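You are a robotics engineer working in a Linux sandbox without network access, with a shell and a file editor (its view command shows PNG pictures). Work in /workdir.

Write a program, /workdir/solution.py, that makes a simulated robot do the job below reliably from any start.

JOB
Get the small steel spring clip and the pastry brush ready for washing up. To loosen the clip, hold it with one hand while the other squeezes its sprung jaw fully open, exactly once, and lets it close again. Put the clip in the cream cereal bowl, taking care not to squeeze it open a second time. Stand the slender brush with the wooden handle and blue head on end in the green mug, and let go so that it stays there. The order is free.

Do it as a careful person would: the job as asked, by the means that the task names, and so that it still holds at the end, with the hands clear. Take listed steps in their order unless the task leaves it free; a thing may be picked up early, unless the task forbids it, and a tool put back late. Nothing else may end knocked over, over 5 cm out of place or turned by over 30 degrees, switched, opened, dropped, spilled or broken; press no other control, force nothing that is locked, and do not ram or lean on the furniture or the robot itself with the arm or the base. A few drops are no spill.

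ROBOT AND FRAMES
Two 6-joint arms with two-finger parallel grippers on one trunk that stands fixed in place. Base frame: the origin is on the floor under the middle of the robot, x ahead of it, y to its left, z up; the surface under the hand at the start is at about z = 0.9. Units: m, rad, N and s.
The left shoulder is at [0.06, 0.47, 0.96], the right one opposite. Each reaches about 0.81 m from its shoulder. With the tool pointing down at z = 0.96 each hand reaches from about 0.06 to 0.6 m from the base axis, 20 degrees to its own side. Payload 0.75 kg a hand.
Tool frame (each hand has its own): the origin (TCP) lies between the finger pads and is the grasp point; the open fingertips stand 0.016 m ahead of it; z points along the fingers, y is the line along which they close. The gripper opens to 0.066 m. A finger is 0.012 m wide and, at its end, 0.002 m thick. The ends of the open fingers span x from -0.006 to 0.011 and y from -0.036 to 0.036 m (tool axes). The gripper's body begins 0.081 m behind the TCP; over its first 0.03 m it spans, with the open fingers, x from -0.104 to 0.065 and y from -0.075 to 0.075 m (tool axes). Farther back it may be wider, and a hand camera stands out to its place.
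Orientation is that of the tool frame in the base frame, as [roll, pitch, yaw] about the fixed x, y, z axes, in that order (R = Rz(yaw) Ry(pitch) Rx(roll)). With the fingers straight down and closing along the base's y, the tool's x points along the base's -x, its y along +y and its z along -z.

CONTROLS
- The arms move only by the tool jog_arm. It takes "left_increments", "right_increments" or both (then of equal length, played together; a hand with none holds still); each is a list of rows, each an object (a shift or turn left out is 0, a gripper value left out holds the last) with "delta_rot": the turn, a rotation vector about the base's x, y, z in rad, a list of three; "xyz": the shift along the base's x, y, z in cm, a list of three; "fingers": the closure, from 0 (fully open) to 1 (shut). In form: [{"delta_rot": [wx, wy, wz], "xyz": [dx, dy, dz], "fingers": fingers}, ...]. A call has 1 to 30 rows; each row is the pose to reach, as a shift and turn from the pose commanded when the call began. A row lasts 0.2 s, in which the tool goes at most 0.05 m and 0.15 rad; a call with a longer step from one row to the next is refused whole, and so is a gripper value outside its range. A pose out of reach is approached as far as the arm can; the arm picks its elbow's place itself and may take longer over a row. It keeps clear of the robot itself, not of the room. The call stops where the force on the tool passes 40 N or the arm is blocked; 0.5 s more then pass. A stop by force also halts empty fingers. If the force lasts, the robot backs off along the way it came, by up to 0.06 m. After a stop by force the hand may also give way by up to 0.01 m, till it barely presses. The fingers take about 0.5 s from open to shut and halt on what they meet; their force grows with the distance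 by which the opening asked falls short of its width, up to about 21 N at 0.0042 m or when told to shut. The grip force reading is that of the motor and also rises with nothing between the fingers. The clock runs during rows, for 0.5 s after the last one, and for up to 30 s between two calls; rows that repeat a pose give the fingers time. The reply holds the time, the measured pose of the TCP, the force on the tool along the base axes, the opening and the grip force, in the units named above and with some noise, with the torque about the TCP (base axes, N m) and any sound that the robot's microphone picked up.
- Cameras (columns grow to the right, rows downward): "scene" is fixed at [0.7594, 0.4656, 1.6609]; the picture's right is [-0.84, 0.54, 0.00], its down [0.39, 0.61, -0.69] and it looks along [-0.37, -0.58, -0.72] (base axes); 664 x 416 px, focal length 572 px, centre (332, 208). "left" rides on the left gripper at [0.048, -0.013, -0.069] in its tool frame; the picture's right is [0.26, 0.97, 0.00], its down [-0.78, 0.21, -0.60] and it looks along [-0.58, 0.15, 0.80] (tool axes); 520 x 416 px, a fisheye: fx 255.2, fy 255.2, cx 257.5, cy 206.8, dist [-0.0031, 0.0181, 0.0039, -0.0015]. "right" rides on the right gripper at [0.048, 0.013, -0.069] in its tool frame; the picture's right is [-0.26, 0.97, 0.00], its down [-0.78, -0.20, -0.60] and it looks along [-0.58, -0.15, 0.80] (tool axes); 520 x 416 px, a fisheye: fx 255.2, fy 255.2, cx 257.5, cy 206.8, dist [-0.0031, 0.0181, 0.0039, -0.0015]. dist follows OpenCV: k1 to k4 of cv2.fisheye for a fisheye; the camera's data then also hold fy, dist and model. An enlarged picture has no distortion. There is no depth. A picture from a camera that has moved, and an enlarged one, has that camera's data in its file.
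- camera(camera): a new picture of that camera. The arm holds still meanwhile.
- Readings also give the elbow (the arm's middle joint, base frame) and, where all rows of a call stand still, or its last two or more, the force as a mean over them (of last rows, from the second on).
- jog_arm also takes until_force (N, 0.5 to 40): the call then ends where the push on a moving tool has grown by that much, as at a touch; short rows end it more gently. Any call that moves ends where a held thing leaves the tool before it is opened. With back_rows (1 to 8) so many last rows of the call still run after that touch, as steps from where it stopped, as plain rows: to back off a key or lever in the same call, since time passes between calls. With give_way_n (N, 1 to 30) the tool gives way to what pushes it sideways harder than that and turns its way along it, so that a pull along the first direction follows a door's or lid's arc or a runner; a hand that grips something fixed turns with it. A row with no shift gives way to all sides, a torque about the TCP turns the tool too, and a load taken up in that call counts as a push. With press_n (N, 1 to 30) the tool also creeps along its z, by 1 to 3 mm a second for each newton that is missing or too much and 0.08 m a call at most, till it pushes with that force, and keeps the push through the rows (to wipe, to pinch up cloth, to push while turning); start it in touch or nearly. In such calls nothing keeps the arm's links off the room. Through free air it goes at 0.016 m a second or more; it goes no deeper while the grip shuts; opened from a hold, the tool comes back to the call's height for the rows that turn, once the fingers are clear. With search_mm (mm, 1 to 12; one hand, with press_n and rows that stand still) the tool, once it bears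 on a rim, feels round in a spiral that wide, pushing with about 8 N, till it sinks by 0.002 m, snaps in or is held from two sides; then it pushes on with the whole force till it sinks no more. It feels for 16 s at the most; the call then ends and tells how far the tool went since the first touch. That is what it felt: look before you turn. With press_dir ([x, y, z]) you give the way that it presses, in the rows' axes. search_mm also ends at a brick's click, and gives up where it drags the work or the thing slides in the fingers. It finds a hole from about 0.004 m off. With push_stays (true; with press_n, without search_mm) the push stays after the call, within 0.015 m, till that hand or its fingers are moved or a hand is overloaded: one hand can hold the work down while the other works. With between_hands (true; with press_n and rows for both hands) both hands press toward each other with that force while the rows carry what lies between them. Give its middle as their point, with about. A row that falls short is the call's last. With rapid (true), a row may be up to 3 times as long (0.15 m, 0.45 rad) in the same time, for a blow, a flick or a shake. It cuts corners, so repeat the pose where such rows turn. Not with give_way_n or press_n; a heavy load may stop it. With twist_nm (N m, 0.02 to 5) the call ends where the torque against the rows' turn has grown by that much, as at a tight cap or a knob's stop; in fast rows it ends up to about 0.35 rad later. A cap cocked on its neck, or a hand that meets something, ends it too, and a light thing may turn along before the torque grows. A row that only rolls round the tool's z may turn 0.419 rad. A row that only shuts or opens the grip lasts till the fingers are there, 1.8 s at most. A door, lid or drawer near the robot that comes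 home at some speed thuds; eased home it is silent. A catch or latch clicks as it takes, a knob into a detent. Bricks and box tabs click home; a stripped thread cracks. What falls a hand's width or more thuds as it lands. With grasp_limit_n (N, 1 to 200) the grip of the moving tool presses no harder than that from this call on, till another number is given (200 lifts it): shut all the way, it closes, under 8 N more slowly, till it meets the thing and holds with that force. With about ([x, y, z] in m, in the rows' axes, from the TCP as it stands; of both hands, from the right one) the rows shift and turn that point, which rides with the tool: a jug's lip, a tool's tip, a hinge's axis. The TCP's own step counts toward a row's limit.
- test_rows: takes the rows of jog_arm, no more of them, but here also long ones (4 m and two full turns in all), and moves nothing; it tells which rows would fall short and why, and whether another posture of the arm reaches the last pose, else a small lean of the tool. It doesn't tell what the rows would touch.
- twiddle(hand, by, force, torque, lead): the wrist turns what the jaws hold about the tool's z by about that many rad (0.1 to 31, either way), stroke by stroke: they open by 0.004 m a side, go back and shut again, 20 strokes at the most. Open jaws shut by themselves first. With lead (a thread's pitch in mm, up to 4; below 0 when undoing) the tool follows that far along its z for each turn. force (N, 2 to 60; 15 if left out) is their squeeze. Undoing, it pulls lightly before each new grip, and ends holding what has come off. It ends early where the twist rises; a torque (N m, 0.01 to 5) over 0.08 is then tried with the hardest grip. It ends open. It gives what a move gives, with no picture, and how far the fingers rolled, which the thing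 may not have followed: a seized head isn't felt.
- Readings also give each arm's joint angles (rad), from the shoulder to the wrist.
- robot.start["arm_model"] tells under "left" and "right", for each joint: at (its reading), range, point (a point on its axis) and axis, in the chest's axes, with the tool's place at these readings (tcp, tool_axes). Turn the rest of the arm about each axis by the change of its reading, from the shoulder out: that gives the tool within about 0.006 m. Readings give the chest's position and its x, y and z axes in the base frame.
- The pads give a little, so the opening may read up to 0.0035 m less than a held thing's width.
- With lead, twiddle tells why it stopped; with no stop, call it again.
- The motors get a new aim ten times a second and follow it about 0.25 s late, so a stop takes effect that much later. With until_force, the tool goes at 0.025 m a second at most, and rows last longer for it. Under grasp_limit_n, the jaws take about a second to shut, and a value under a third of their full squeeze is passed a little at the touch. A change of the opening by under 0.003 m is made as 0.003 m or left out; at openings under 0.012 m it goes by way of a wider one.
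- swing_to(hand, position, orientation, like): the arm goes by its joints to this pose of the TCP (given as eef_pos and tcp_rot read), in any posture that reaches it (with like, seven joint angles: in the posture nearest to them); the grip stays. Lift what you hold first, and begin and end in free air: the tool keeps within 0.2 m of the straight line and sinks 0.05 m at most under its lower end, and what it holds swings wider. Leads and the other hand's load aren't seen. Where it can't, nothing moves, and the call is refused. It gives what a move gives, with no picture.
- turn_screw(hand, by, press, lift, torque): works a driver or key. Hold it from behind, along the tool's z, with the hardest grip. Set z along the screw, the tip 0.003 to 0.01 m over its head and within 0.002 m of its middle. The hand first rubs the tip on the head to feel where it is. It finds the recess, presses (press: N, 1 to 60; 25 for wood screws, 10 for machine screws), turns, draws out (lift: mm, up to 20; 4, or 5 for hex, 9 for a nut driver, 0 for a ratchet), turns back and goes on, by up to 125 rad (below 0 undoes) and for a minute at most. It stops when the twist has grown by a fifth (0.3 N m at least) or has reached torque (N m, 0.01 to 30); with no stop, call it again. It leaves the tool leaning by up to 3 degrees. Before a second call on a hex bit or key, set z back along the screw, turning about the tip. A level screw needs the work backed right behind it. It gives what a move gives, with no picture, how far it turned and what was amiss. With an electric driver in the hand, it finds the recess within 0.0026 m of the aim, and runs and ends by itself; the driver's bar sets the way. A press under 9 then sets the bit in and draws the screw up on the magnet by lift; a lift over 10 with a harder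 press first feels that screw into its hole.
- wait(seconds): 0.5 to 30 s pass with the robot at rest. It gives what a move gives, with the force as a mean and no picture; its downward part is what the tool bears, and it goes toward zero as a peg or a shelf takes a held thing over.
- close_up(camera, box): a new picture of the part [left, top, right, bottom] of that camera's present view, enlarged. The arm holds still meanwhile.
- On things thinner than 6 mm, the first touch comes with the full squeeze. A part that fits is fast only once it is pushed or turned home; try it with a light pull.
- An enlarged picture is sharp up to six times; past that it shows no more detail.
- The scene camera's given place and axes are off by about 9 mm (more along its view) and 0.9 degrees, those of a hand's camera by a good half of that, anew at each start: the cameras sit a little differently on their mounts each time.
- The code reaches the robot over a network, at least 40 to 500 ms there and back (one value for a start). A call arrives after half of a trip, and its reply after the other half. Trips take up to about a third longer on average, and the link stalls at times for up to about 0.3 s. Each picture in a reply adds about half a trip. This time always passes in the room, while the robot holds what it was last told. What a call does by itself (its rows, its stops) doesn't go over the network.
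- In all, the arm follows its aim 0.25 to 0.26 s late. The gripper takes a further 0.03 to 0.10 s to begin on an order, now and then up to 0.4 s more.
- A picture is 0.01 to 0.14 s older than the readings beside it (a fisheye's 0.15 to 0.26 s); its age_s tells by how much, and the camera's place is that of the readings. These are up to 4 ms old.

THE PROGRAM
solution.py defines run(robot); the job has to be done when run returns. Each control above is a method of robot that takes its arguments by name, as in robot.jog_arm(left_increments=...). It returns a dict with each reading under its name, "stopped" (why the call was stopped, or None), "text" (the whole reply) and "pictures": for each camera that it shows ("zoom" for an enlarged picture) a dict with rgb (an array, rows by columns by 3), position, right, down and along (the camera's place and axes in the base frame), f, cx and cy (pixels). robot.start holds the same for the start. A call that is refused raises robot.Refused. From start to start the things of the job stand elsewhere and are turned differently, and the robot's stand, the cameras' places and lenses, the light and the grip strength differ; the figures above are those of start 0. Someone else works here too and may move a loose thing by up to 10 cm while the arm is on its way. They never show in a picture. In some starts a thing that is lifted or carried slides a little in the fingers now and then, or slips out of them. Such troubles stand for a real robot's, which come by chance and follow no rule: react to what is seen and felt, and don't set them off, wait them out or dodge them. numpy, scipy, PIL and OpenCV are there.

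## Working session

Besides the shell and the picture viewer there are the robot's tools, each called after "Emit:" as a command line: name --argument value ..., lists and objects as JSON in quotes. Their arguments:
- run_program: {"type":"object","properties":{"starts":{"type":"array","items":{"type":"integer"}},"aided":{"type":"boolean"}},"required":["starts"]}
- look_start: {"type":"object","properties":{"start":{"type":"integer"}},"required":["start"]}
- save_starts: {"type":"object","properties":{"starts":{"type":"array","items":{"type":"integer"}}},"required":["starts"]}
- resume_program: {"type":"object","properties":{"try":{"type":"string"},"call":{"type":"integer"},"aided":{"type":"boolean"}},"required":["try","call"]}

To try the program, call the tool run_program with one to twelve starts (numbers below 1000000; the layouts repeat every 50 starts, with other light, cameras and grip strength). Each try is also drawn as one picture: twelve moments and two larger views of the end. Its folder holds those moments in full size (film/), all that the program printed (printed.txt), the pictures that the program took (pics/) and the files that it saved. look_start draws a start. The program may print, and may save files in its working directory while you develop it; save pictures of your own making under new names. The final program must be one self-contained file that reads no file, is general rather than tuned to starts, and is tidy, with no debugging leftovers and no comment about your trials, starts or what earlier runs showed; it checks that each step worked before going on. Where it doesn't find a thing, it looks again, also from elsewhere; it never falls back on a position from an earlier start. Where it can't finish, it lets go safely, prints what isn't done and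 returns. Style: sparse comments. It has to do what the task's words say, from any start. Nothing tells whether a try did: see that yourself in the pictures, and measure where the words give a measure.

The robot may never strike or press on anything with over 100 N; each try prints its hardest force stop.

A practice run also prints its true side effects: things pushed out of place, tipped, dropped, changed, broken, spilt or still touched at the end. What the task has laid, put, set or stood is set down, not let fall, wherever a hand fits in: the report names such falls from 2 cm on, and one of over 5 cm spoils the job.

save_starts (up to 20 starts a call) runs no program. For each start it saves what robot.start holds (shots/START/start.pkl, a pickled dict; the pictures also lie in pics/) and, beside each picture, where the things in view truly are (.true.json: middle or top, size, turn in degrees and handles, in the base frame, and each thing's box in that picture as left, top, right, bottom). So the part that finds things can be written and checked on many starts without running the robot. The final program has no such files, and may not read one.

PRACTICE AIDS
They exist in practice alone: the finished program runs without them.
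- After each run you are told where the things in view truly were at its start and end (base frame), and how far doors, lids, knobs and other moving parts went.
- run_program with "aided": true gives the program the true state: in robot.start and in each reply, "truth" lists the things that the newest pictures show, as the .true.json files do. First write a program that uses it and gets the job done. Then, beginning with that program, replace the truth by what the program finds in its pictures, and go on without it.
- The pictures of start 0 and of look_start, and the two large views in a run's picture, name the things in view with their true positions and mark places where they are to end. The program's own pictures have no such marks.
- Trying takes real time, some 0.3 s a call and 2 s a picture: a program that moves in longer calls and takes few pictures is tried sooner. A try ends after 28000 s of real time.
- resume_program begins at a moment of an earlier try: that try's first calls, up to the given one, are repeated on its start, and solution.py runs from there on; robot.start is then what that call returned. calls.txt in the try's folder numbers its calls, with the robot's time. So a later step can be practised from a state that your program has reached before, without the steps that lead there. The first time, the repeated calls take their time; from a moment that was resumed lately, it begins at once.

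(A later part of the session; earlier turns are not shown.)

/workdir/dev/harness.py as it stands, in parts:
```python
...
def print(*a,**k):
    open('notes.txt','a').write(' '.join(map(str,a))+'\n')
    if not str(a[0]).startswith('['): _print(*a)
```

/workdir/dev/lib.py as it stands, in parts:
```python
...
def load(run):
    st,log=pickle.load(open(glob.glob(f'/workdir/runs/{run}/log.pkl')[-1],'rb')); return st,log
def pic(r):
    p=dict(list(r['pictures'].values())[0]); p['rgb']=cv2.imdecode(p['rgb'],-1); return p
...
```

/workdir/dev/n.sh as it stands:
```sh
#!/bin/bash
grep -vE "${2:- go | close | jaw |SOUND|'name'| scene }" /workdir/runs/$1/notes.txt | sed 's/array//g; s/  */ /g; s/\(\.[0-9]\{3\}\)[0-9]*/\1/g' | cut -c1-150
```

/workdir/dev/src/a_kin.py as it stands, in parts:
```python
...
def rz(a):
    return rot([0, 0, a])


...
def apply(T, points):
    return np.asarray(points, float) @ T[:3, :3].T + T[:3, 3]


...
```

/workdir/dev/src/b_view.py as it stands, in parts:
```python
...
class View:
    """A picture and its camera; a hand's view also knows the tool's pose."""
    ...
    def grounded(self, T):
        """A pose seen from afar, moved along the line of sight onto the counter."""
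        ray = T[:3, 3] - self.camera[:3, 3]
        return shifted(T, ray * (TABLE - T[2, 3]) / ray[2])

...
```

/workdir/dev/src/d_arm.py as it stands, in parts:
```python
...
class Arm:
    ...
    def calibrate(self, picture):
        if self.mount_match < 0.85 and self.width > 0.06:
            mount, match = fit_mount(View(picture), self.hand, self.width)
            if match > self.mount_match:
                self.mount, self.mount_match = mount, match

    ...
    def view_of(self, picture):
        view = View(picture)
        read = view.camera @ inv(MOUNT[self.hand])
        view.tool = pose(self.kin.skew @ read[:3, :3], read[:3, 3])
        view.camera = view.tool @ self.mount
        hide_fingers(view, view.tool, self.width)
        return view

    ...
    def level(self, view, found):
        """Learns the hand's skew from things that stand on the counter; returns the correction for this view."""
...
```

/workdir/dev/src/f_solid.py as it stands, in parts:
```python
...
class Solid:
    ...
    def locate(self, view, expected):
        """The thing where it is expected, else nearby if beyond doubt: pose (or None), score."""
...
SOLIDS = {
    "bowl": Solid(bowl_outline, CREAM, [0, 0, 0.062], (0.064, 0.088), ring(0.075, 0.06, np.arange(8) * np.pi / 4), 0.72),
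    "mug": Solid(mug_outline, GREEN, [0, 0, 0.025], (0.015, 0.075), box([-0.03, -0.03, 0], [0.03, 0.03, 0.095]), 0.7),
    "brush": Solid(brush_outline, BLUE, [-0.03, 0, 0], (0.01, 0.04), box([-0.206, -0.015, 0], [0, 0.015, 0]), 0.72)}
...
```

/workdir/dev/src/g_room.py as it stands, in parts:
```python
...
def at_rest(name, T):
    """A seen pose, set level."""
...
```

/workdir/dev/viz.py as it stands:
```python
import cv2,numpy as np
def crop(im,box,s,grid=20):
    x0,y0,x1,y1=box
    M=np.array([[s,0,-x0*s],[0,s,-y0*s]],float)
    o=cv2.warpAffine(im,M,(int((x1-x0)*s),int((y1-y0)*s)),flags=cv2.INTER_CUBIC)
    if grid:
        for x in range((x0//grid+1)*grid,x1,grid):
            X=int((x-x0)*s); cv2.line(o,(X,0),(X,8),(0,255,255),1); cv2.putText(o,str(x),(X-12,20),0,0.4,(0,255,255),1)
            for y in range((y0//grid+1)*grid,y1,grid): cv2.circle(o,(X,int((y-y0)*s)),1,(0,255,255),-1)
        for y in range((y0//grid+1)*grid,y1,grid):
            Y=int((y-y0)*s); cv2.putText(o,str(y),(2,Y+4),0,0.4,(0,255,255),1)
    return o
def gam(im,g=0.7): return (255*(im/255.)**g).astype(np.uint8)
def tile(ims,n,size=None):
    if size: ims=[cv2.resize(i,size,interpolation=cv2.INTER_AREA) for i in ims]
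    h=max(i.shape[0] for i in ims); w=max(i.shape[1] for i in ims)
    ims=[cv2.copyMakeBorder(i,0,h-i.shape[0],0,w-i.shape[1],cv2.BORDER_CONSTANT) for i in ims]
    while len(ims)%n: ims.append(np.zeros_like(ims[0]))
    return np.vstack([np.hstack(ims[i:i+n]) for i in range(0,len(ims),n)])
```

Emit:
run_program --starts '[46,48,49,50,51,53,60,69,75,92,84,95]' --aided true

```text
start 46: the program ran to its end; ended at 271 s after 122 calls; force stops 0; side effects: none; picture: runs/018_start46/film.png
truly, at the start (base frame, m): wire hanging clip middle [0.504, 0.122, 0.906], turned 138.0 degrees; used cereal bowl middle [0.656, 0.12, 0.934], turned -113.0 degrees; oil brush middle [0.34, -0.204, 0.906], turned -59.0 degrees; used mug middle [0.524, -0.091, 0.947], turned 97.0 degrees; used teaspoon middle [0.56, 0.26, 0.907], turned -10.0 degrees; burnt milk pan middle [0.565, -0.35, 0.949], turned -82.0 degrees; cutlery unit drawer middle [0.498, 0.17, 0.777], slid to 0.0 (shut 0.0, open 0.565)
truly, at the end (base frame, m): wire hanging clip middle [0.666, 0.122, 0.924], turned 168.0 degrees; clip jaw middle [0.636, 0.122, 0.915], turned to -20.0 degrees (shut -20.0, open 24.0); used cereal bowl middle [0.656, 0.12, 0.934], turned -113.0 degrees; oil brush middle [0.553, -0.09, 1.004], turned -148.0 degrees; mug top [0.526, -0.109, 0.907], turned 97.0 degrees; dial middle [0.565, -0.56, 0.948], turned to 0.0 degrees (shut 0.0, open 355.0); kitchen timer middle [0.565, -0.56, 0.917], turned -90.0 degrees; burnt milk pan middle [0.565, -0.35, 0.949], turned -82.0 degrees
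truly, parts that move: cutlery unit drawer slides from 0 (shut) to 565 (open) mm: 0 at the start, 0 to 0 on the way, 0 at the end; dial turns from 0 (shut) to 355 (open) degrees: 0 at the start, 0 to 0 on the way, 0 at the end; clip jaw turns from -20 (shut) to 24 (open) degrees: -20 at the start, -20 to 24 on the way, -20 at the end
Done.

start 48: the program ran to its end; ended at 291 s after 134 calls; force stops 0; side effects: none; picture: runs/018_start48/film.png
truly, at the start (base frame, m): wire hanging clip middle [0.27, 0.052, 0.906], turned 141.0 degrees; clip jaw middle [0.285, 0.071, 0.925], turned to -20.0 degrees (shut -20.0, open 24.0); used cereal bowl middle [0.634, 0.113, 0.934], turned 23.0 degrees; oil brush middle [0.289, -0.147, 0.906], turned -95.0 degrees; used mug middle [0.517, -0.095, 0.947], turned 74.0 degrees; used teaspoon middle [0.56, 0.26, 0.907], turned -10.0 degrees; burnt milk pan middle [0.565, -0.35, 0.949], turned -82.0 degrees; cutlery unit drawer middle [0.498, 0.17, 0.777], slid to 0.0 (shut 0.0, open 0.565)
truly, at the end (base frame, m): wire hanging clip middle [0.642, 0.12, 0.924], turned -173.0 degrees; used cereal bowl middle [0.634, 0.113, 0.934], turned 23.0 degrees; oil brush middle [0.536, -0.088, 1.006], turned -136.0 degrees; mug top [0.512, -0.112, 0.907], turned 74.0 degrees; dial middle [0.565, -0.56, 0.948], turned to 0.0 degrees (shut 0.0, open 355.0); kitchen timer middle [0.565, -0.56, 0.917], turned -90.0 degrees; burnt milk pan middle [0.565, -0.35, 0.949], turned -82.0 degrees
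truly, parts that move: clip jaw turns from -20 (shut) to 24 (open) degrees: -20 at the start, -20 to 24 on the way, -20 at the end; cutlery unit drawer slides from 0 (shut) to 565 (open) mm: 0 at the start, 0 to 0 on the way, 0 at the end; dial turns from 0 (shut) to 355 (open) degrees: 0 at the start, 0 to 0 on the way, 0 at the end
Setback: the brush is not where it was.
Done.

start 49: the program ran to its end; ended at 292 s after 139 calls; force stops 1, the hardest at 43 N; side effects: none; picture: runs/018_start49/film.png
truly, at the start (base frame, m): wire hanging clip middle [0.428, 0.007, 0.906], turned 23.0 degrees; clip jaw middle [0.438, -0.015, 0.925], turned to -20.0 degrees (shut -20.0, open 24.0); used cereal bowl middle [0.626, 0.077, 0.934], turned -166.0 degrees; oil brush middle [0.318, -0.205, 0.906], turned 92.0 degrees; mug top [0.514, -0.118, 0.907], turned -145.0 degrees; used mug middle [0.499, -0.128, 0.947], turned -145.0 degrees; burnt milk pan middle [0.565, -0.4, 0.949], turned -82.0 degrees
truly, at the end (base frame, m): wire hanging clip middle [0.639, 0.078, 0.924], turned 170.0 degrees; clip jaw middle [0.609, 0.076, 0.915], turned to -20.0 degrees (shut -20.0, open 24.0); used cereal bowl middle [0.626, 0.077, 0.934], turned -166.0 degrees; oil brush middle [0.541, -0.098, 1.003], turned -144.0 degrees; mug top [0.514, -0.118, 0.907], turned -145.0 degrees; burnt milk pan middle [0.565, -0.4, 0.949], turned -82.0 degrees; dial middle [0.565, -0.61, 0.948], turned to 0.0 degrees (shut 0.0, open 355.0); kitchen timer middle [0.565, -0.61, 0.917], turned -90.0 degrees
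truly, parts that move: clip jaw turns from -20 (shut) to 24 (open) degrees: -20 at the start, -20 to 24 on the way, -20 at the end; dial turns from 0 (shut) to 355 (open) degrees: 0 at the start, 0 to 0 on the way, 0 at the end; cutlery unit drawer slides from 0 (shut) to 565 (open) mm: 0 at the start, 0 to 0 on the way, 0 at the end
Done.

start 50: the program ran to its end; ended at 287 s after 128 calls; force stops 0; side effects: none; picture: runs/018_start50/film.png
truly, at the start (base frame, m): wire hanging clip middle [0.418, 0.168, 0.906], turned -23.0 degrees; clip jaw middle [0.409, 0.145, 0.925], turned to -20.0 degrees (shut -20.0, open 24.0); used cereal bowl middle [0.643, 0.074, 0.934], turned -23.0 degrees; oil brush middle [0.305, -0.085, 0.906], turned 126.0 degrees; used mug middle [0.534, -0.099, 0.947], turned 4.0 degrees; used teaspoon middle [0.56, 0.26, 0.907], turned -10.0 degrees; burnt milk pan middle [0.565, -0.35, 0.949], turned -82.0 degrees; cutlery unit drawer middle [0.498, 0.17, 0.777], slid to 0.0 (shut 0.0, open 0.565)
truly, at the end (base frame, m): wire hanging clip middle [0.645, 0.073, 0.941], turned 130.0 degrees; clip jaw middle [0.646, 0.069, 0.91], turned to -20.0 degrees (shut -20.0, open 24.0); used cereal bowl middle [0.644, 0.074, 0.934], turned -22.0 degrees; oil brush middle [0.542, -0.079, 1.004], turned -142.0 degrees; mug top [0.516, -0.1, 0.907], turned 4.0 degrees; dial middle [0.565, -0.56, 0.948], turned to 0.0 degrees (shut 0.0, open 355.0); kitchen timer middle [0.565, -0.56, 0.917], turned -90.0 degrees; burnt milk pan middle [0.565, -0.35, 0.949], turned -82.0 degrees
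truly, parts that move: clip jaw turns from -20 (shut) to 24 (open) degrees: -20 at the start, -20 to 24 on the way, -20 at the end; cutlery unit drawer slides from 0 (shut) to 565 (open) mm: 0 at the start, 0 to 0 on the way, 0 at the end; dial turns from 0 (shut) to 355 (open) degrees: 0 at the start, 0 to 0 on the way, 0 at the end
Setback: the clip lies otherwise than expected.
Setback: the brush lies otherwise than expected.
Done.

start 51: the program ran to its end; ended at 294 s after 128 calls; force stops 0; side effects: none; picture: runs/018_start51/film.png
truly, at the start (base frame, m): wire hanging clip middle [0.484, 0.108, 0.906], turned -67.0 degrees; clip jaw middle [0.462, 0.097, 0.925], turned to -20.0 degrees (shut -20.0, open 24.0); used cereal bowl middle [0.679, 0.071, 0.934], turned 89.0 degrees; oil brush middle [0.331, -0.169, 0.906], turned -103.0 degrees; used mug middle [0.506, -0.099, 0.947], turned -23.0 degrees; burnt milk pan middle [0.565, -0.35, 0.949], turned -82.0 degrees; used teaspoon middle [0.56, 0.26, 0.907], turned -10.0 degrees; cutlery unit drawer middle [0.498, 0.17, 0.777], slid to 0.0 (shut 0.0, open 0.565)
truly, at the end (base frame, m): wire hanging clip middle [0.687, 0.074, 0.923], turned 166.0 degrees; clip jaw middle [0.664, 0.094, 0.919], turned to -20.0 degrees (shut -20.0, open 24.0); used cereal bowl middle [0.679, 0.071, 0.934], turned 89.0 degrees; oil brush middle [0.516, -0.071, 1.006], turned -142.0 degrees; mug top [0.49, -0.092, 0.907], turned -23.0 degrees; dial middle [0.565, -0.56, 0.948], turned to 0.0 degrees (shut 0.0, open 355.0); kitchen timer middle [0.565, -0.56, 0.917], turned -90.0 degrees; burnt milk pan middle [0.565, -0.35, 0.949], turned -82.0 degrees
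truly, parts that move: clip jaw turns from -20 (shut) to 24 (open) degrees: -20 at the start, -20 to 24 on the way, -20 at the end; cutlery unit drawer slides from 0 (shut) to 565 (open) mm: 0 at the start, 0 to 0 on the way, 0 at the end; dial turns from 0 (shut) to 355 (open) degrees: 0 at the start, 0 to 0 on the way, 0 at the end
Done.

start 53: the program ran to its end; ended at 298 s after 123 calls; force stops 0; side effects: none; picture: runs/018_start53/film.png
truly, at the start (base frame, m): wire hanging clip middle [0.4, 0.164, 0.906], turned -127.0 degrees; clip jaw middle [0.381, 0.178, 0.925], turned to -20.0 degrees (shut -20.0, open 24.0); used cereal bowl middle [0.561, 0.144, 0.934], turned -94.0 degrees; oil brush middle [0.369, -0.189, 0.906], turned 104.0 degrees; mug top [0.478, -0.06, 0.907], turned -21.0 degrees; dial middle [0.565, -0.51, 0.948], turned to 0.0 degrees (shut 0.0, open 355.0); kitchen timer middle [0.565, -0.51, 0.917], turned -90.0 degrees; used mug middle [0.495, -0.067, 0.947], turned -21.0 degrees; used teaspoon middle [0.56, 0.31, 0.907], turned -10.0 degrees; burnt milk pan middle [0.565, -0.3, 0.949], turned -82.0 degrees; kettle lid middle [0.644, -0.697, 1.115], turned to -0.0 degrees (shut 0.0, open 82.0); cutlery unit drawer middle [0.498, 0.22, 0.777], slid to 0.0 (shut 0.0, open 0.565)
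truly, at the end (base frame, m): wire hanging clip middle [0.57, 0.152, 0.919], turned -26.0 degrees; clip jaw middle [0.559, 0.128, 0.935], turned to -20.0 degrees (shut -20.0, open 24.0); used cereal bowl middle [0.563, 0.145, 0.934], turned -90.0 degrees; oil brush middle [0.505, -0.04, 1.004], turned -142.0 degrees; mug top [0.478, -0.06, 0.907], turned -21.0 degrees; dial middle [0.565, -0.51, 0.948], turned to 0.0 degrees (shut 0.0, open 355.0); kitchen timer middle [0.565, -0.51, 0.917], turned -90.0 degrees; burnt milk pan middle [0.565, -0.3, 0.949], turned -82.0 degrees; used teaspoon middle [0.56, 0.31, 0.907], turned -10.0 degrees
truly, parts that move: clip jaw turns from -20 (shut) to 24 (open) degrees: -20 at the start, -20 to 24 on the way, -20 at the end; dial turns from 0 (shut) to 355 (open) degrees: 0 at the start, 0 to 0 on the way, 0 at the end; kettle lid turns from 0 (shut) to 82 (open) degrees: -0 at the start, -0 to -0 on the way, -0 at the end; cutlery unit drawer slides from 0 (shut) to 565 (open) mm: 0 at the start, 0 to 0 on the way, 0 at the end
Done.

start 60: the program ran to its end; ended at 256 s after 115 calls; force stops 0; side effects: none; picture: runs/018_start60/film.png
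truly, at the start (base frame, m): wire hanging clip middle [0.459, 0.108, 0.906], turned -48.0 degrees; clip jaw middle [0.441, 0.09, 0.925], turned to -20.0 degrees (shut -20.0, open 24.0); used cereal bowl middle [0.64, 0.051, 0.934], turned 178.0 degrees; oil brush middle [0.301, -0.191, 0.906], turned 170.0 degrees; used mug middle [0.498, -0.114, 0.947], turned -29.0 degrees; burnt milk pan middle [0.565, -0.35, 0.949], turned -82.0 degrees; used teaspoon middle [0.56, 0.26, 0.907], turned -10.0 degrees; cutlery unit drawer middle [0.498, 0.17, 0.777], slid to 0.0 (shut 0.0, open 0.565)
truly, at the end (base frame, m): wire hanging clip middle [0.65, 0.054, 0.923], turned 168.0 degrees; clip jaw middle [0.62, 0.054, 0.915], turned to -20.0 degrees (shut -20.0, open 24.0); used cereal bowl middle [0.64, 0.052, 0.934], turned 179.0 degrees; oil brush middle [0.516, -0.101, 1.007], turned -170.0 degrees; mug top [0.482, -0.105, 0.907], turned -29.0 degrees; dial middle [0.565, -0.56, 0.948], turned to 0.0 degrees (shut 0.0, open 355.0); kitchen timer middle [0.565, -0.56, 0.917], turned -90.0 degrees; burnt milk pan middle [0.565, -0.35, 0.949], turned -82.0 degrees
truly, parts that move: clip jaw turns from -20 (shut) to 24 (open) degrees: -20 at the start, -20 to 24 on the way, -20 at the end; cutlery unit drawer slides from 0 (shut) to 565 (open) mm: 0 at the start, 0 to 0 on the way, 0 at the end; dial turns from 0 (shut) to 355 (open) degrees: 0 at the start, 0 to 0 on the way, 0 at the end
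Done.

start 69: the program ran to its end; ended at 445 s after 190 calls; force stops 0; side effects: none; picture: runs/018_start69/film.png
truly, at the start (base frame, m): wire hanging clip middle [0.336, 0.014, 0.906], turned 102.0 degrees; clip jaw middle [0.36, 0.02, 0.925], turned to -20.0 degrees (shut -20.0, open 24.0); used cereal bowl middle [0.616, 0.122, 0.934], turned 95.0 degrees; oil brush middle [0.314, -0.138, 0.906], turned 120.0 degrees; mug top [0.518, -0.105, 0.907], turned 103.0 degrees; used mug middle [0.514, -0.088, 0.947], turned 103.0 degrees; burnt milk pan middle [0.565, -0.35, 0.949], turned -82.0 degrees; used teaspoon middle [0.56, 0.26, 0.907], turned -10.0 degrees; cutlery unit drawer middle [0.498, 0.17, 0.777], slid to 0.0 (shut 0.0, open 0.565)
truly, at the end (base frame, m): wire hanging clip middle [0.611, 0.115, 0.923], turned -101.0 degrees; used cereal bowl middle [0.616, 0.122, 0.934], turned 95.0 degrees; oil brush middle [0.542, -0.084, 0.999], turned -137.0 degrees; mug top [0.518, -0.105, 0.907], turned 103.0 degrees; dial middle [0.565, -0.56, 0.948], turned to 0.0 degrees (shut 0.0, open 355.0); kitchen timer middle [0.565, -0.56, 0.917], turned -90.0 degrees; burnt milk pan middle [0.565, -0.35, 0.949], turned -82.0 degrees
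truly, parts that move: clip jaw turns from -20 (shut) to 24 (open) degrees: -20 at the start, -20 to 24 on the way, -20 at the end; cutlery unit drawer slides from 0 (shut) to 565 (open) mm: 0 at the start, 0 to 0 on the way, 0 at the end; dial turns from 0 (shut) to 355 (open) degrees: 0 at the start, 0 to 0 on the way, 0 at the end
Setback: the bowl stands otherwise than expected.
Setback: the bowl is not where it was.
Setback: the bowl stands otherwise than expected.
Setback: the brush lies otherwise than expected.
Done.

start 75: the program ran to its end; ended at 295 s after 130 calls; force stops 0; side effects: none; picture: runs/018_start75/film.png
truly, at the start (base frame, m): wire hanging clip middle [0.341, 0.175, 0.906], turned 69.0 degrees; clip jaw middle [0.364, 0.167, 0.925], turned to -20.0 degrees (shut -20.0, open 24.0); used cereal bowl middle [0.629, 0.089, 0.934], turned -164.0 degrees; oil brush middle [0.389, -0.11, 0.906], turned 14.0 degrees; used mug middle [0.585, -0.125, 0.947], turned -88.0 degrees; used teaspoon middle [0.61, 0.26, 0.907], turned -10.0 degrees
truly, at the end (base frame, m): wire hanging clip middle [0.636, 0.099, 0.925], turned -153.0 degrees; clip jaw middle [0.613, 0.081, 0.915], turned to -20.0 degrees (shut -20.0, open 24.0); used cereal bowl middle [0.629, 0.089, 0.934], turned -164.0 degrees; oil brush middle [0.609, -0.089, 0.997], turned -142.0 degrees; dial middle [0.615, -0.56, 0.948], turned to 0.0 degrees (shut 0.0, open 355.0); burnt milk pan middle [0.615, -0.35, 0.949], turned -82.0 degrees; kitchen timer middle [0.615, -0.56, 0.917], turned -90.0 degrees
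truly, parts that move: clip jaw turns from -20 (shut) to 24 (open) degrees: -20 at the start, -20 to 24 on the way, -20 at the end; dial turns from 0 (shut) to 355 (open) degrees: 0 at the start, 0 to 0 on the way, 0 at the end; cutlery unit drawer slides from 0 (shut) to 565 (open) mm: 0 at the start, 0 to 0 on the way, 0 at the end
Setback: the clip has slid in the fingers.
Done.

start 92: the program ran to its end; ended at 273 s after 123 calls; force stops 0; side effects: none; picture: runs/018_start92/film.png
truly, at the start (base frame, m): wire hanging clip middle [0.342, 0.338, 0.906], turned -58.0 degrees; clip jaw middle [0.322, 0.325, 0.925], turned to -20.0 degrees (shut -20.0, open 24.0); used cereal bowl middle [0.693, 0.133, 0.934], turned -93.0 degrees; oil brush middle [0.337, -0.129, 0.906], turned 55.0 degrees; mug top [0.494, -0.039, 0.907], turned -82.0 degrees; dial middle [0.565, -0.51, 0.948], turned to 0.0 degrees (shut 0.0, open 355.0); kitchen timer middle [0.565, -0.51, 0.917], turned -90.0 degrees; used teaspoon middle [0.56, 0.31, 0.907], turned -10.0 degrees; burnt milk pan middle [0.565, -0.3, 0.949], turned -82.0 degrees; kettle lid middle [0.644, -0.697, 1.115], turned to -0.0 degrees (shut 0.0, open 82.0); cutlery unit drawer middle [0.498, 0.22, 0.777], slid to 0.0 (shut 0.0, open 0.565); used mug middle [0.496, -0.057, 0.947], turned -82.0 degrees
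truly, at the end (base frame, m): wire hanging clip middle [0.672, 0.141, 0.928], turned -21.0 degrees; clip jaw middle [0.7, 0.135, 0.915], turned to -20.0 degrees (shut -20.0, open 24.0); used cereal bowl middle [0.693, 0.133, 0.934], turned -93.0 degrees; oil brush middle [0.518, -0.016, 1.008], turned -136.0 degrees; mug top [0.494, -0.039, 0.907], turned -82.0 degrees; dial middle [0.565, -0.51, 0.948], turned to 0.0 degrees (shut 0.0, open 355.0); kitchen timer middle [0.565, -0.51, 0.917], turned -90.0 degrees; burnt milk pan middle [0.565, -0.3, 0.949], turned -82.0 degrees; used teaspoon middle [0.56, 0.31, 0.907], turned -10.0 degrees; kettle lid middle [0.644, -0.697, 1.115], turned to -0.0 degrees (shut 0.0, open 82.0)
truly, parts that move: clip jaw turns from -20 (shut) to 24 (open) degrees: -20 at the start, -20 to 24 on the way, -20 at the end; dial turns from 0 (shut) to 355 (open) degrees: 0 at the start, 0 to 0 on the way, 0 at the end; kettle lid turns from 0 (shut) to 82 (open) degrees: -0 at the start, -0 to -0 on the way, -0 at the end; cutlery unit drawer slides from 0 (shut) to 565 (open) mm: 0 at the start, 0 to 0 on the way, 0 at the end; left china cupboard door turns from 0 (shut) to 108 (open) degrees: 0 at the start, 0 to 0 on the way, 0 at the end
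Done.

start 84: the program ran to its end; ended at 605 s after 230 calls; force stops 0; side effects: none; picture: runs/018_start84/film.png
truly, at the start (base frame, m): wire hanging clip middle [0.443, 0.115, 0.906], turned -117.0 degrees; clip jaw middle [0.421, 0.126, 0.925], turned to -20.0 degrees (shut -20.0, open 24.0); used cereal bowl middle [0.619, 0.102, 0.934], turned 33.0 degrees; oil brush middle [0.317, 0.002, 0.906], turned 126.0 degrees; dial middle [0.565, -0.56, 0.948], turned to 0.0 degrees (shut 0.0, open 355.0); kitchen timer middle [0.565, -0.56, 0.917], turned -90.0 degrees; burnt milk pan middle [0.565, -0.35, 0.949], turned -82.0 degrees; used mug middle [0.526, -0.101, 0.947], turned -143.0 degrees; used teaspoon middle [0.56, 0.26, 0.907], turned -10.0 degrees; kettle lid middle [0.644, -0.747, 1.115], turned to -0.0 degrees (shut 0.0, open 82.0); cutlery unit drawer middle [0.498, 0.17, 0.777], slid to 0.0 (shut 0.0, open 0.565)
truly, at the end (base frame, m): wire hanging clip middle [0.612, 0.09, 0.925], turned -94.0 degrees; clip jaw middle [0.613, 0.119, 0.914], turned to -20.0 degrees (shut -20.0, open 24.0); used cereal bowl middle [0.619, 0.1, 0.934], turned 29.0 degrees; oil brush middle [0.566, -0.069, 1.005], turned -141.0 degrees; mug top [0.54, -0.09, 0.907], turned -143.0 degrees; dial middle [0.565, -0.56, 0.948], turned to 0.0 degrees (shut 0.0, open 355.0); burnt milk pan middle [0.565, -0.35, 0.949], turned -82.0 degrees; kitchen timer middle [0.565, -0.56, 0.917], turned -90.0 degrees
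truly, parts that move: clip jaw turns from -20 (shut) to 24 (open) degrees: -20 at the start, -20 to 24 on the way, -20 at the end; dial turns from 0 (shut) to 355 (open) degrees: 0 at the start, 0 to 0 on the way, 0 at the end; kettle lid turns from 0 (shut) to 82 (open) degrees: -0 at the start, -0 to -0 on the way, -0 at the end; cutlery unit drawer slides from 0 (shut) to 565 (open) mm: 0 at the start, 0 to 0 on the way, 0 at the end
Setback: the clip has slid in the fingers.
Setback: the right hand does not see the clip.
Setback: the clip has slid in the fingers.
Done.

start 95: the program ran to its end; ended at 258 s after 123 calls; force stops 0; side effects: none; picture: runs/018_start95/film.png
truly, at the start (base frame, m): wire hanging clip middle [0.513, 0.139, 0.906], turned 110.0 degrees; clip jaw middle [0.536, 0.148, 0.925], turned to -20.0 degrees (shut -20.0, open 24.0); used cereal bowl middle [0.683, 0.069, 0.934], turned 2.0 degrees; oil brush middle [0.263, -0.104, 0.906], turned -73.0 degrees; used mug middle [0.524, -0.152, 0.947], turned -131.0 degrees; used teaspoon middle [0.56, 0.21, 0.907], turned -10.0 degrees; cutlery unit drawer middle [0.498, 0.12, 0.777], slid to 0.0 (shut 0.0, open 0.565); burnt milk pan middle [0.565, -0.4, 0.949], turned -82.0 degrees
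truly, at the end (base frame, m): wire hanging clip middle [0.703, 0.056, 0.93], turned -39.0 degrees; clip jaw middle [0.682, 0.073, 0.914], turned to -20.0 degrees (shut -20.0, open 24.0); used cereal bowl middle [0.683, 0.069, 0.934], turned 2.0 degrees; oil brush middle [0.56, -0.12, 0.997], turned -140.0 degrees; mug top [0.536, -0.139, 0.907], turned -131.0 degrees; burnt milk pan middle [0.565, -0.4, 0.949], turned -82.0 degrees; dial middle [0.565, -0.61, 0.948], turned to 0.0 degrees (shut 0.0, open 355.0); kitchen timer middle [0.565, -0.61, 0.917], turned -90.0 degrees
truly, parts that move: clip jaw turns from -20 (shut) to 24 (open) degrees: -20 at the start, -20 to 24 on the way, -20 at the end; cutlery unit drawer slides from 0 (shut) to 565 (open) mm: 0 at the start, 0 to 0 on the way, 0 at the end; dial turns from 0 (shut) to 355 (open) degrees: 0 at the start, 0 to 0 on the way, 0 at the end
Done.
```

```bash
cd /workdir/dev; ./n.sh 018_start69 | sed -n '5,70p'; ./n.sh 018_start84 | sed -n '5,80p'; grep -B6 -A3 "force" ../runs/018_start49/notes.txt | cut -c1-150
```

```text
[9 17s] spot 0.38 0.631 0 [0.583 0.273 0.891]
[11 17s] spot 0.348 0.263 0 [0.29 0.235 0.899]
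[15 30s] survey (0.45, 0.15, 0.0) {'bowl': ([0.59 , 0.075, 0.9 ]), 'brush': ([ 0.248, -0.073, 0.901])} [-2.121 1.681 0.003]
[16 30s] spot 0.457 0.0 0 [0.354 0.02 0.899]
[16 30s] take clip False right 0.024
[20 46s] update clip [ 1.599 -8.203 5.386] [-1.332 1.708 -4.252]
[27 62s] update clip [ 2.368 1.378 -2.396] [-0.358 1.616 -0.409]
[30 68s] update clip [0.928 0.514 0.827] [-0.157 1.905 -0.102]
[35 78s] closed 0.012
[37 82s] grip 0.567 0.012 [2.927 0.275 5.324] [ 0.123 -23.861 -0.15 ]
[39 92s] grip 0.501 0.012 [3.089 0.35 5.583] [ 1.142 -24.245 0.228]
[39 92s] room 1 0.008
[41 101s] meet 0.529 [ 2.437 -1.117 -7.549] [0.624 1.351 0.464]
[45 108s] meet 0.556 [-0.818 -0.797 -1.262] [-2.239 -0.035 1.36 ]
[47 113s] meet 0.564 [-1.058 -0.048 -0.55 ] [-0.274 -0.5 2.12 ]
[58 133s] full 0.016
[67 155s] grip 0.509 0.012 [3.005 0.614 6.307] [ -0.086 -23.518 0.37 ]
[69 165s] update bowl [24.239 42.149 -5.184] [0.678 1.754 1.369]
Setback: the bowl stands otherwise than expected.
[70 165s] grip 0.509 0.012 [3.111 0.509 6.537] [ -0.484 -23.431 0.717]
Setback: the bowl is not where it was.
[73 174s] survey None {'bowl': ([0.593, 0.076, 0.9 ]), 'mug': ([ 0.5 , -0.138, 0.9 ])} None
[74 174s] grip 0.580 0.012 [3.332 0.387 6.673] [ -0.199 -23.576 1.042]
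[76 187s] update bowl [20.305 41.255 -5.706] [ 0.559 1.837 -1.93 ]
Setback: the bowl stands otherwise than expected.
[77 187s] grip 0.498 0.012 [3.299 0.464 6.594] [ -0.343 -23.263 1.057]
[89 229s] take clip False left 0.020
[94 243s] update clip [-0.789 -0.326 1.991] [-0.477 -0.954 2.06 ]
[99 254s] update clip [1.054 1.605 0.413] [-1.457 -0.438 -0.546]
[101 259s] update clip [0.398 0.572 0.167] [-1.858 -0.988 -0.222]
[106 269s] closed 0.011
[108 272s] grip 0.505 0.011 [ 5.971 -0.119 5.591] [ 2.117 -24.006 2.125]
[110 282s] update bowl [1.309 1.664 6.552] [ 0.16 0.477 -0.114]
[111 282s] grip 0.483 0.011 [ 5.607 -0.225 5.078] [ 2.949 -24.513 3.142]
[117 297s] update bowl [ 0.495 -0.177 0.156] [ 0.405 0.401 -0.151]
[118 297s] grip 0.467 0.011 [ 5.511 -0.139 4.937] [ 3.07 -24.744 3.228]
[119 303s] drop [-0.005 0.009 0.04 ]
[125 316s] update bowl [-0.63 -0.005 3.113] [ 0.097 0.39 -0.331]
[126 316s] take brush False right -0.066
[131 334s] update brush [10.142 5.453 15.761] [-2.222 -1.018 1.052]
[135 342s] update brush [ 29.734 -57.115 -1.542] [-1.581 -0.762 0.001]
Setback: the brush lies otherwise than expected.
[136 346s] take brush False right -0.029
[140 355s] update brush [ 0.917 -1.146 3.202] [-2.265 -1.338 0.183]
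[144 363s] update brush [ 2.671 1.038 -3.18 ] [-0.585 -0.268 -0.313]
[147 368s] update brush [ 0.945 0.655 -1.588] [-1.056 -0.49 -0.015]
[152 376s] closed 0.015
[155 382s] bgrip 0.873 (([2.116, 0.298, 3.573]), ([ 1.396, -11.163, -0.462]))
[159 396s] update mug [ 16.826 22.146 -12.069] [-0.057 -0.053 1.154]
[161 396s] watch [-36.181 -35.27 147.385] [ 1.615 -10.007 0.864] ('TRUE tip', ([-37.92 , -37.709, 149.387]), 69, [1.047, 1.244])
[166 404s] update mug [-0.636 -1.624 -8.657] [-0.392 -0.043 1.224]
[168 404s] watch [ -2.313 -2.19 117.695] [-1.013 -0.285 -0.045] ('TRUE tip', ([ -0.979, -4.736, 118.109]), 79, [1.017, 1.221])
[173 412s] low ('TRUE tip', ([-3.979, -1.736, 17.109]), 80, [0.915, 1.121])
[174 412s] update mug [ 0.066 -0.374 -0.184] [-0.086 -0.275 -1.292]
[180 422s] stood 0.453 [ -7.602 -25.459 -0.954] [-0.35 -0.357 -0.866] ('TRUE tip', ([-13.023, -12.795, 9.205]), 61, [0.907, 1.092])
[183 428s] stood 0.892 [-34.065 3.562 15.395] [-0.449 -0.267 -0.853] ('TRUE tip', ([-13.023, -12.795, 9.205]), 61, [0.907, 1.092])
[186 433s] stood 0.531 [-7.887 3.728 34.909] [-0.558 0.081 -0.826] ('TRUE tip', ([-13.023, -12.795, 9.205]), 61, [0.907, 1.092])
[189 438s] stood 0.796 [ 45.601 -95.375 -6.977] [-0.275 -0.448 -0.851] ('TRUE tip', ([-13.023, -12.795, 9.205]), 61, [0.907, 1.092])
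Done.
[190 444s] cpu 108.844
[9 18s] spot 0.516 0.052 0 [0.43 0.128 0.901]
[9 18s] take clip False left inf
[9 18s] take clip True left 0.062
[12 26s] update clip [-9.642 5.089 4.798] [1.219 1.759 2.286]
[16 36s] update clip [ 2.436 -0.25 -3.014] [0.32 2.022 0.538]
[20 45s] update clip [ 0.627 -0.803 1.117] [ 0.033 1.594 -0.05 ]
[23 53s] closed 0.011
[25 57s] grip 0.361 0.011 [-56.638 1.561 17.995] [-0.864 4.916 -1.69 ]
[36 93s] take clip False left 0.018
[40 101s] update clip [-3.53 -0.542 5.293] [ 1.291 1.264 -0.629]
[44 112s] update clip [ 1.299 -1.634 -1.081] [1.089 1.865 0.048]
[46 116s] update clip [ 0.631 -0.582 0.074] [-0.134 2.61 0.101]
[51 127s] closed 0.011
[53 131s] grip 0.496 0.011 [ 2.555 -0.272 5.125] [ -0.34 -19.914 -0.027]
[56 149s] grip 0.470 0.009 [-5.414 -0.806 -4.85 ] [ 0.939 -28.887 3.069]
[56 149s] room -1 -0.002
Setback: the clip has slid in the fingers.
[57 149s] grip 0.529 0.009 [-5.461 -0.813 -4.938] [ 1.118 -28.84 3.096]
[66 186s] take clip False left 0.021
[70 193s] update clip [-6.919 3.787 -2.933] [-0.279 1.702 1.639]
[74 203s] update clip [3.358 0.772 0.474] [ 2.108 1.135 -0.068]
[77 210s] update clip [ 0.891 -1.91 -5.652] [10.885 5.061 -1.123]
[81 219s] closed 0.012
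[83 223s] grip 0.494 0.011 [ 2.524 -0.044 6.52 ] [ -1.228 -27.001 0.251]
[86 241s] grip 0.441 0.009 [-1.842 0.203 5.721] [ 0.648 -28.374 2.068]
[86 241s] room -1 0.005
[88 251s] meet 0.470 [ 33.797 -28.391 3.931] [-1.938 -8.035 0.077]
[95 265s] meet 0.637 [ -5.857 18.16 -11.241] [ 2.185 3.154 -0.055]
Setback: the right hand does not see the clip.
[103 288s] grip 0.285 0.009 [-1.842 0.203 5.721] [ 0.648 -28.374 2.068]
[105 297s] grip 0.391 0.009 [-4.27 -0.171 -7.555] [ -2.253 -60.606 1.811]
[105 297s] room -1 -0.001
Setback: the clip has slid in the fingers.
[106 297s] grip 0.540 0.009 [-3.993 -0.298 -7.573] [ -2.336 -61.024 1.96 ]
[117 339s] take clip False left 0.002
[121 346s] update clip [-3.345 2.505 -4.647] [ 1.317 0.98 -0.043]
[125 356s] update clip [ 1.359 -1.18 -0.375] [1.819 0.013 0.295]
[127 361s] update clip [ 0.529 -0.46 -0.995] [ 0.503 1.404 -0.136]
[131 370s] closed 0.012
[133 374s] grip 0.529 0.012 [ 3.858 -0.077 5.623] [ -0.071 -21.965 0.338]
[135 386s] grip 0.525 0.011 [ 1.471 -0.672 4.618] [ 0.944 -22.48 1.798]
[135 386s] room 1 0.007
[138 394s] meet 0.649 [-8.206 -8.554 -0.657] [-1.025 -1.663 1.313]
[143 405s] meet 0.635 [0.502 2.54 0.615] [-0.454 -1.465 -0.593]
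[145 410s] meet 0.585 [-1.595 0.682 -0.798] [ 0.657 1.558 -0.447]
[152 426s] STOPPED stopped in row 4 (right hand): the held thing left the tool; the commanded pose is now the measured one
[157 434s] full 0.016
[166 454s] grip 0.525 0.011 [ 0.903 -0.671 3.701] [ -0.573 -25.161 1.838]
[168 468s] update bowl [ 4.186 -3.986 -0.995] [-0.476 0.423 0.031]
[169 468s] grip 0.513 0.011 [ 0.79 -0.39 3.923] [ -1.867 -26.386 1.42 ]
[172 477s] update bowl [ 1.493 -0.479 -0.045] [-0.151 0.331 0.063]
[173 477s] grip 0.508 0.011 [ 0.565 -0.39 2.204] [ -2.232 -26.983 1.158]
[174 484s] drop [-0.002 0.001 0.043]
[180 500s] update bowl [-2.034 -5.662 1.408] [-0.929 0.392 1.096]
[181 500s] take brush False right -0.072
[186 519s] update brush [ 1.487 5.236 13.187] [-1.088 -0.937 -3.835]
[190 528s] update brush [ 0.123 -2.158 -1.825] [-1.242 -1.087 0.206]
[193 533s] update brush [ 0.303 -0.712 -1.831] [-0.492 -0.888 0.016]
[198 543s] closed 0.016
[200 547s] bgrip 0.741 (([-1.983, 0.683, 0.247]), ([ 1.192, -6.867, -1.282]))
[204 561s] update mug [-6.855 2.453 -3.027] [-0.176 0.641 1.253]
[206 561s] watch [ 19.362 -3.849 103.988] [-0.816 -2.725 -0.31 ] ('TRUE tip', ([ 15.021, 0.194, 107.008]), 81, [1.004, 1.211])
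[213 574s] update mug [ 10.406 0.263 -17.147] [-0.221 0.784 0.667]
[215 574s] watch [ 12.666 6.633 114.634] [0.231 4.187 0.168] ('TRUE tip', ([ 9.351, 6.531, 118.169]), 89, [1.018, 1.225])
[221 586s] low ('TRUE tip', ([-4.143, -2.217, 18.706]), 85, [0.917, 1.124])
[222 586s] update mug [-0.249 -0.215 -0.106] [-0.198 0.774 0.626]
[227 596s] stood 0.641 [ 9.904 8.227 52.549] [-0.23 0.071 -0.971] ('TRUE tip', ([-3.465, -5.278, 9.798]), 69, [0.907, 1.103])
[229 596s] stood 0.928 [-16.983 17.773 14.51 ] [-0.5 0.073 -0.863] ('TRUE tip', ([-3.465, -5.278, 9.798]), 69, [0.907, 1.103])
Done.
[230 605s] cpu 128.892
[95 216s] update brush [-0.876  1.064 -2.597] [-0.856  0.085  0.554]
[99 225s] go right [-0.434  1.187 -1.189]
[100 225s] update brush [-0.079  0.082 -2.477] [-1.137 -0.172  0.394]
[101 227s] go right [-0.105 -1.814 -0.242]
[102 229s] go right [ 0.068 -1.788  2.314]
[103 230s] go right [ 0.821 -1.664  5.468]
[105 232s] STOPPED stopped in row 1 (right hand): the force on the tool passed its limit at 43 N (the readings are from after the stop); the commanded
[106 234s] closed 0.0159
[107 238s] go right [-0.618  1.28  -5.514]
[108 238s] bgrip 0.7911 (array([5.409, 0.524, 3.397]), array([  1.28 , -13.494,  -1.339]))
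```

```bash
cd /workdir/dev; cat show.py; python show.py '018_start69' '_(001|004|007|069|072|076|110|117|180|183|186|189)_(solids|sight|stood)' 4 400
```

```text
import sys,glob,re,cv2
from viz import tile
# show.py runglob regex ncols size
fs=[f for f in sorted(glob.glob(f'/workdir/runs/{sys.argv[1]}/dbg_*.jpg')) if re.search(sys.argv[2],f.split('/')[-1])]
n=int(sys.argv[3]) if len(sys.argv)>3 else 5; S=int(sys.argv[4]) if len(sys.argv)>4 else 380
ims=[]
for f in fs:
    im=cv2.imread(f); s=S/max(im.shape[:2]); im=cv2.resize(im,None,fx=s,fy=s,interpolation=cv2.INTER_AREA)
    cv2.putText(im,f.split('/')[-2].split('start')[1],(4,im.shape[0]-6),0,0.5,(0,255,0),1); ims.append(im)
print(len(fs)); cv2.imwrite('/workdir/dev/v.png',tile(ims,n))
12
```

View /workdir/dev/v.png

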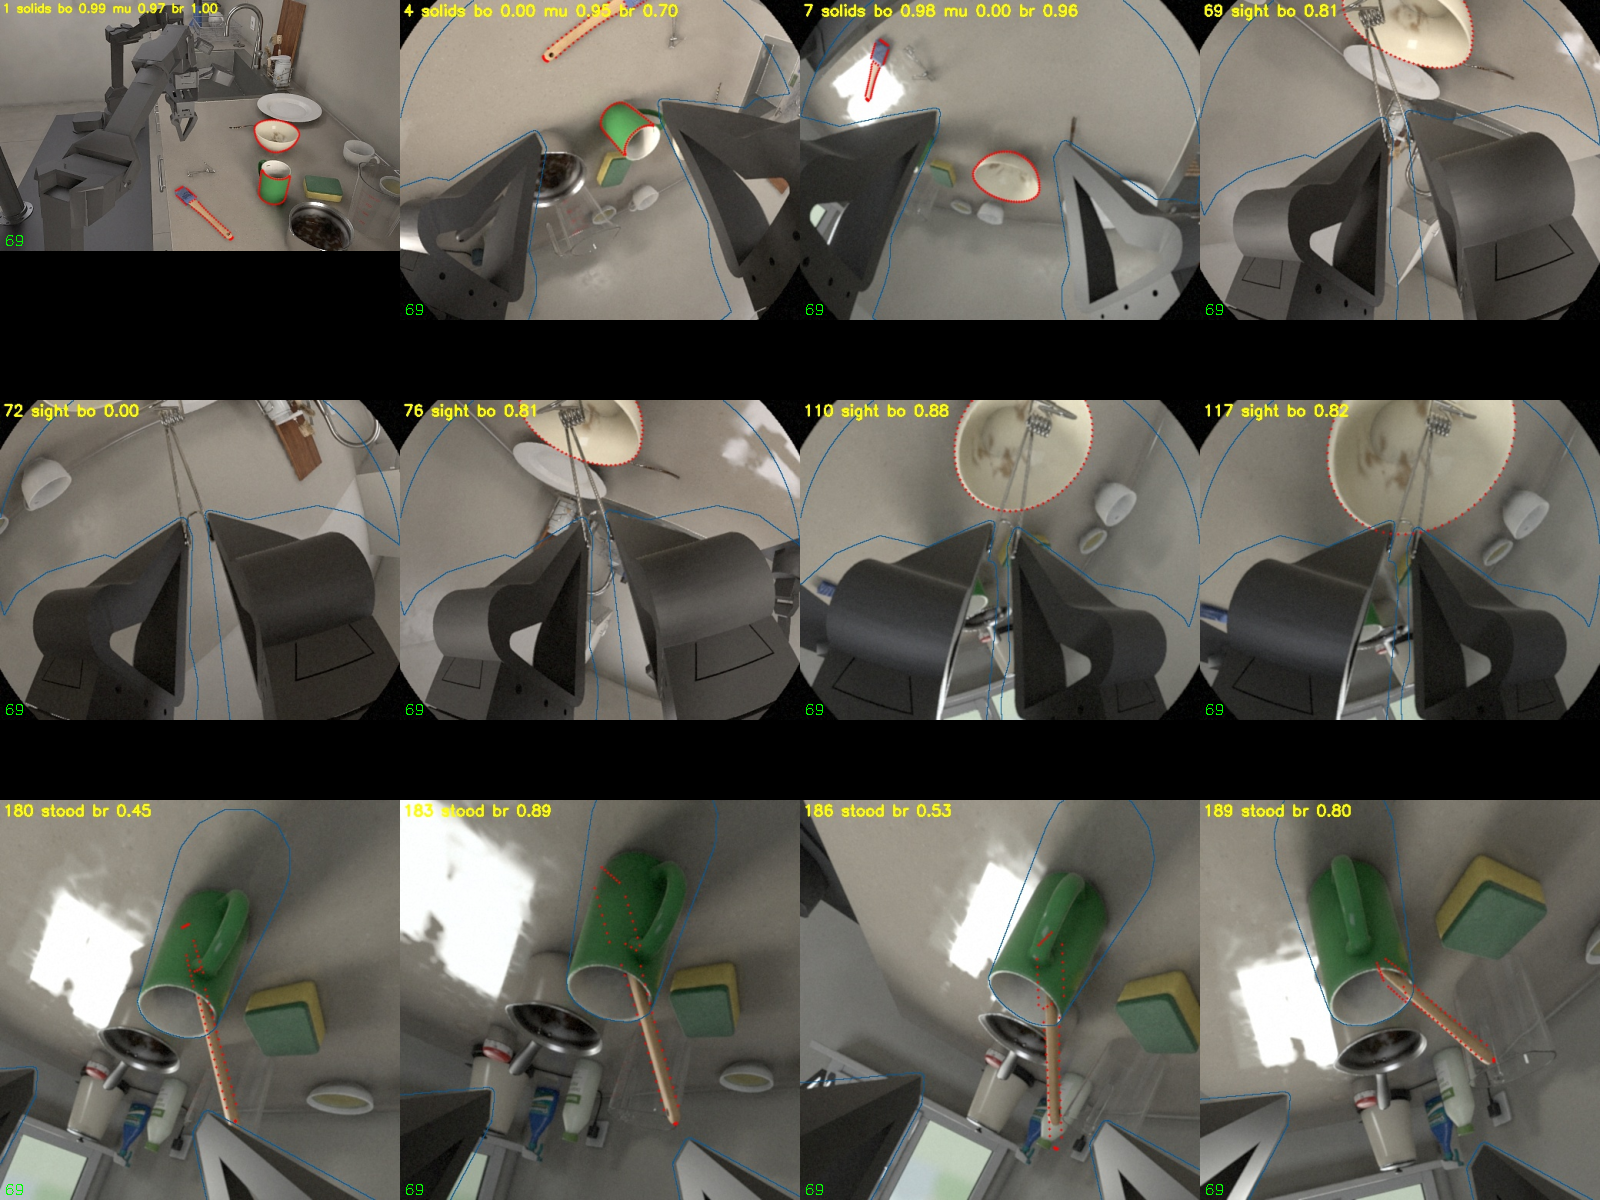

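```bash
cd /workdir/dev; export OMP_NUM_THREADS=1 OPENBLAS_NUM_THREADS=1; cat truth.py; cat > sv.py <<'E'
from lib import *
from multiprocessing import Pool
class R: pass
def one(d):
    run=d.split('/')[-1]; st,log=load(run); r=R(); r.start=st
    tr={t['name']:t for c in log[:8] for t in c[2].get('truth') or []}
    if not all(k in tr for k in ('used cereal bowl','used mug','oil brush')): return None
    m=tr['used mug']; T={'bowl':np.array(tr['used cereal bowl']['centre']),'mug':np.array(m['centre'])-0.018*rz(np.radians(m['yaw']))[:,0],'brush':np.array(tr['oil brush']['centre'])}
    cams=[(k['camera'],rr) for n,k,rr in log if n=='camera'][:3]; things={}; out={}
    for h,rr in cams:
        if h=='scene': v=View(pic(rr))
        else: a=Arm(r,h); a.calibrate(pic(rr)); v=a.view_of(pic(rr))
        f={n:SOLIDS[n].locate(v,things.get(n))[0] for n in SOLIDS}; f={n:t for n,t in f.items() if t is not None}
        c=a.level(v,f) if h!='scene' else np.eye(4)
        for n,t in f.items():
            g=at_rest(n,v.grounded(c@t)); u=at_rest(n,c@t); mid=SOLIDS[n].bounds.mean(0)
            if h=='scene': things[n]=g
            out[h,n]=np.r_[(apply(g,mid)-T[n])[:2],(apply(u,mid)-T[n])[:2]]
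    return run,out
if __name__=='__main__':
    res=[x for x in Pool(2).map(one,sorted(glob.glob('/workdir/runs/01[2-8]*'))) if x]
    pickle.dump(res,open('sv.pkl','wb'))
E
time python sv.py; cat > sv2.py <<'E'
import pickle,numpy as np
res=pickle.load(open('sv.pkl','rb')); res=list({r[0].split('start')[1]:r for r in res}.values()); print(len(res))
for h in ('scene','left','right'):
  for n in ('bowl','mug','brush'):
    e=np.array([o[h,n] for _,o in res if (h,n) in o])*1e3
    print(h,n,len(e),'grounded',e[:,:2].mean(0).round(),np.percentile(np.hypot(*e[:,:2].T),[50,90,100]).round(),'raw',e[:,2:].mean(0).round(),np.percentile(np.hypot(*e[:,2:].T),[50,90,100]).round())
for w in (0,0.3,0.5,0.7,1):
  E=[]
  for _,o in res:
    d=[np.mean(x,0) for x in [[o[h,n][:2]-o['scene',n][:2] for n in ('bowl','mug','brush') if (h,n) in o and ('scene',n) in o] for h in ('left','right')] if x]
    E+=[o['scene',n][:2]+w*np.mean(d,0) for n in ('bowl','mug','brush') if ('scene',n) in o]
  print(w,np.percentile(np.hypot(*np.array(E).T)*1e3,[50,90,100]).round())
E
python sv2.py
```

```text
import json,glob,pickle
def truth(s):
    T={}
    for c in ('left','right','scene'):
        for t in json.load(open(f'/workdir/shots/{s}/pics/000_{c}.true.json'))['things']:
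            T.setdefault(t['name'],dict(t))
            if 'box' in t: T[t['name']]['box_'+c]=t['box']
    return T
def start(s): return pickle.load(open(f'/workdir/shots/{s}/start.pkl','rb'))
48
scene bowl 46 grounded [-1. -0.] [13. 24. 51.] raw [ 0. -1.] [10. 22. 29.]
scene mug 48 grounded [-0. -1.] [13. 22. 37.] raw [-2. -3.] [18. 37. 66.]
scene brush 46 grounded [-3. -0.] [16. 27. 38.] raw [5. 2.] [22. 43. 50.]
left bowl 46 grounded [ 1. -2.] [13. 25. 57.] raw [-2.  1.] [10. 22. 31.]
left mug 35 grounded [2. 1.] [19. 31. 44.] raw [ 12. -14.] [22. 40. 53.]
left brush 34 grounded [ 1. -9.] [16. 35. 52.] raw [-2.  3.] [20. 43. 54.]
right bowl 36 grounded [ 0. -2.] [19. 32. 34.] raw [-3. -5.] [18. 32. 56.]
right mug 48 grounded [-1. -1.] [10. 16. 23.] raw [4. 4.] [10. 18. 25.]
right brush 44 grounded [-0.  6.] [10. 28. 53.] raw [-3. -8.] [ 9. 20. 49.]
0 [14. 24. 51.]
0.3 [10. 19. 41.]
0.5 [ 9. 17. 35.]
0.7 [ 9. 15. 28.]
1 [10. 18. 25.]
real	1m18.960s
user	1m40.219s
sys	0m46.816s
```

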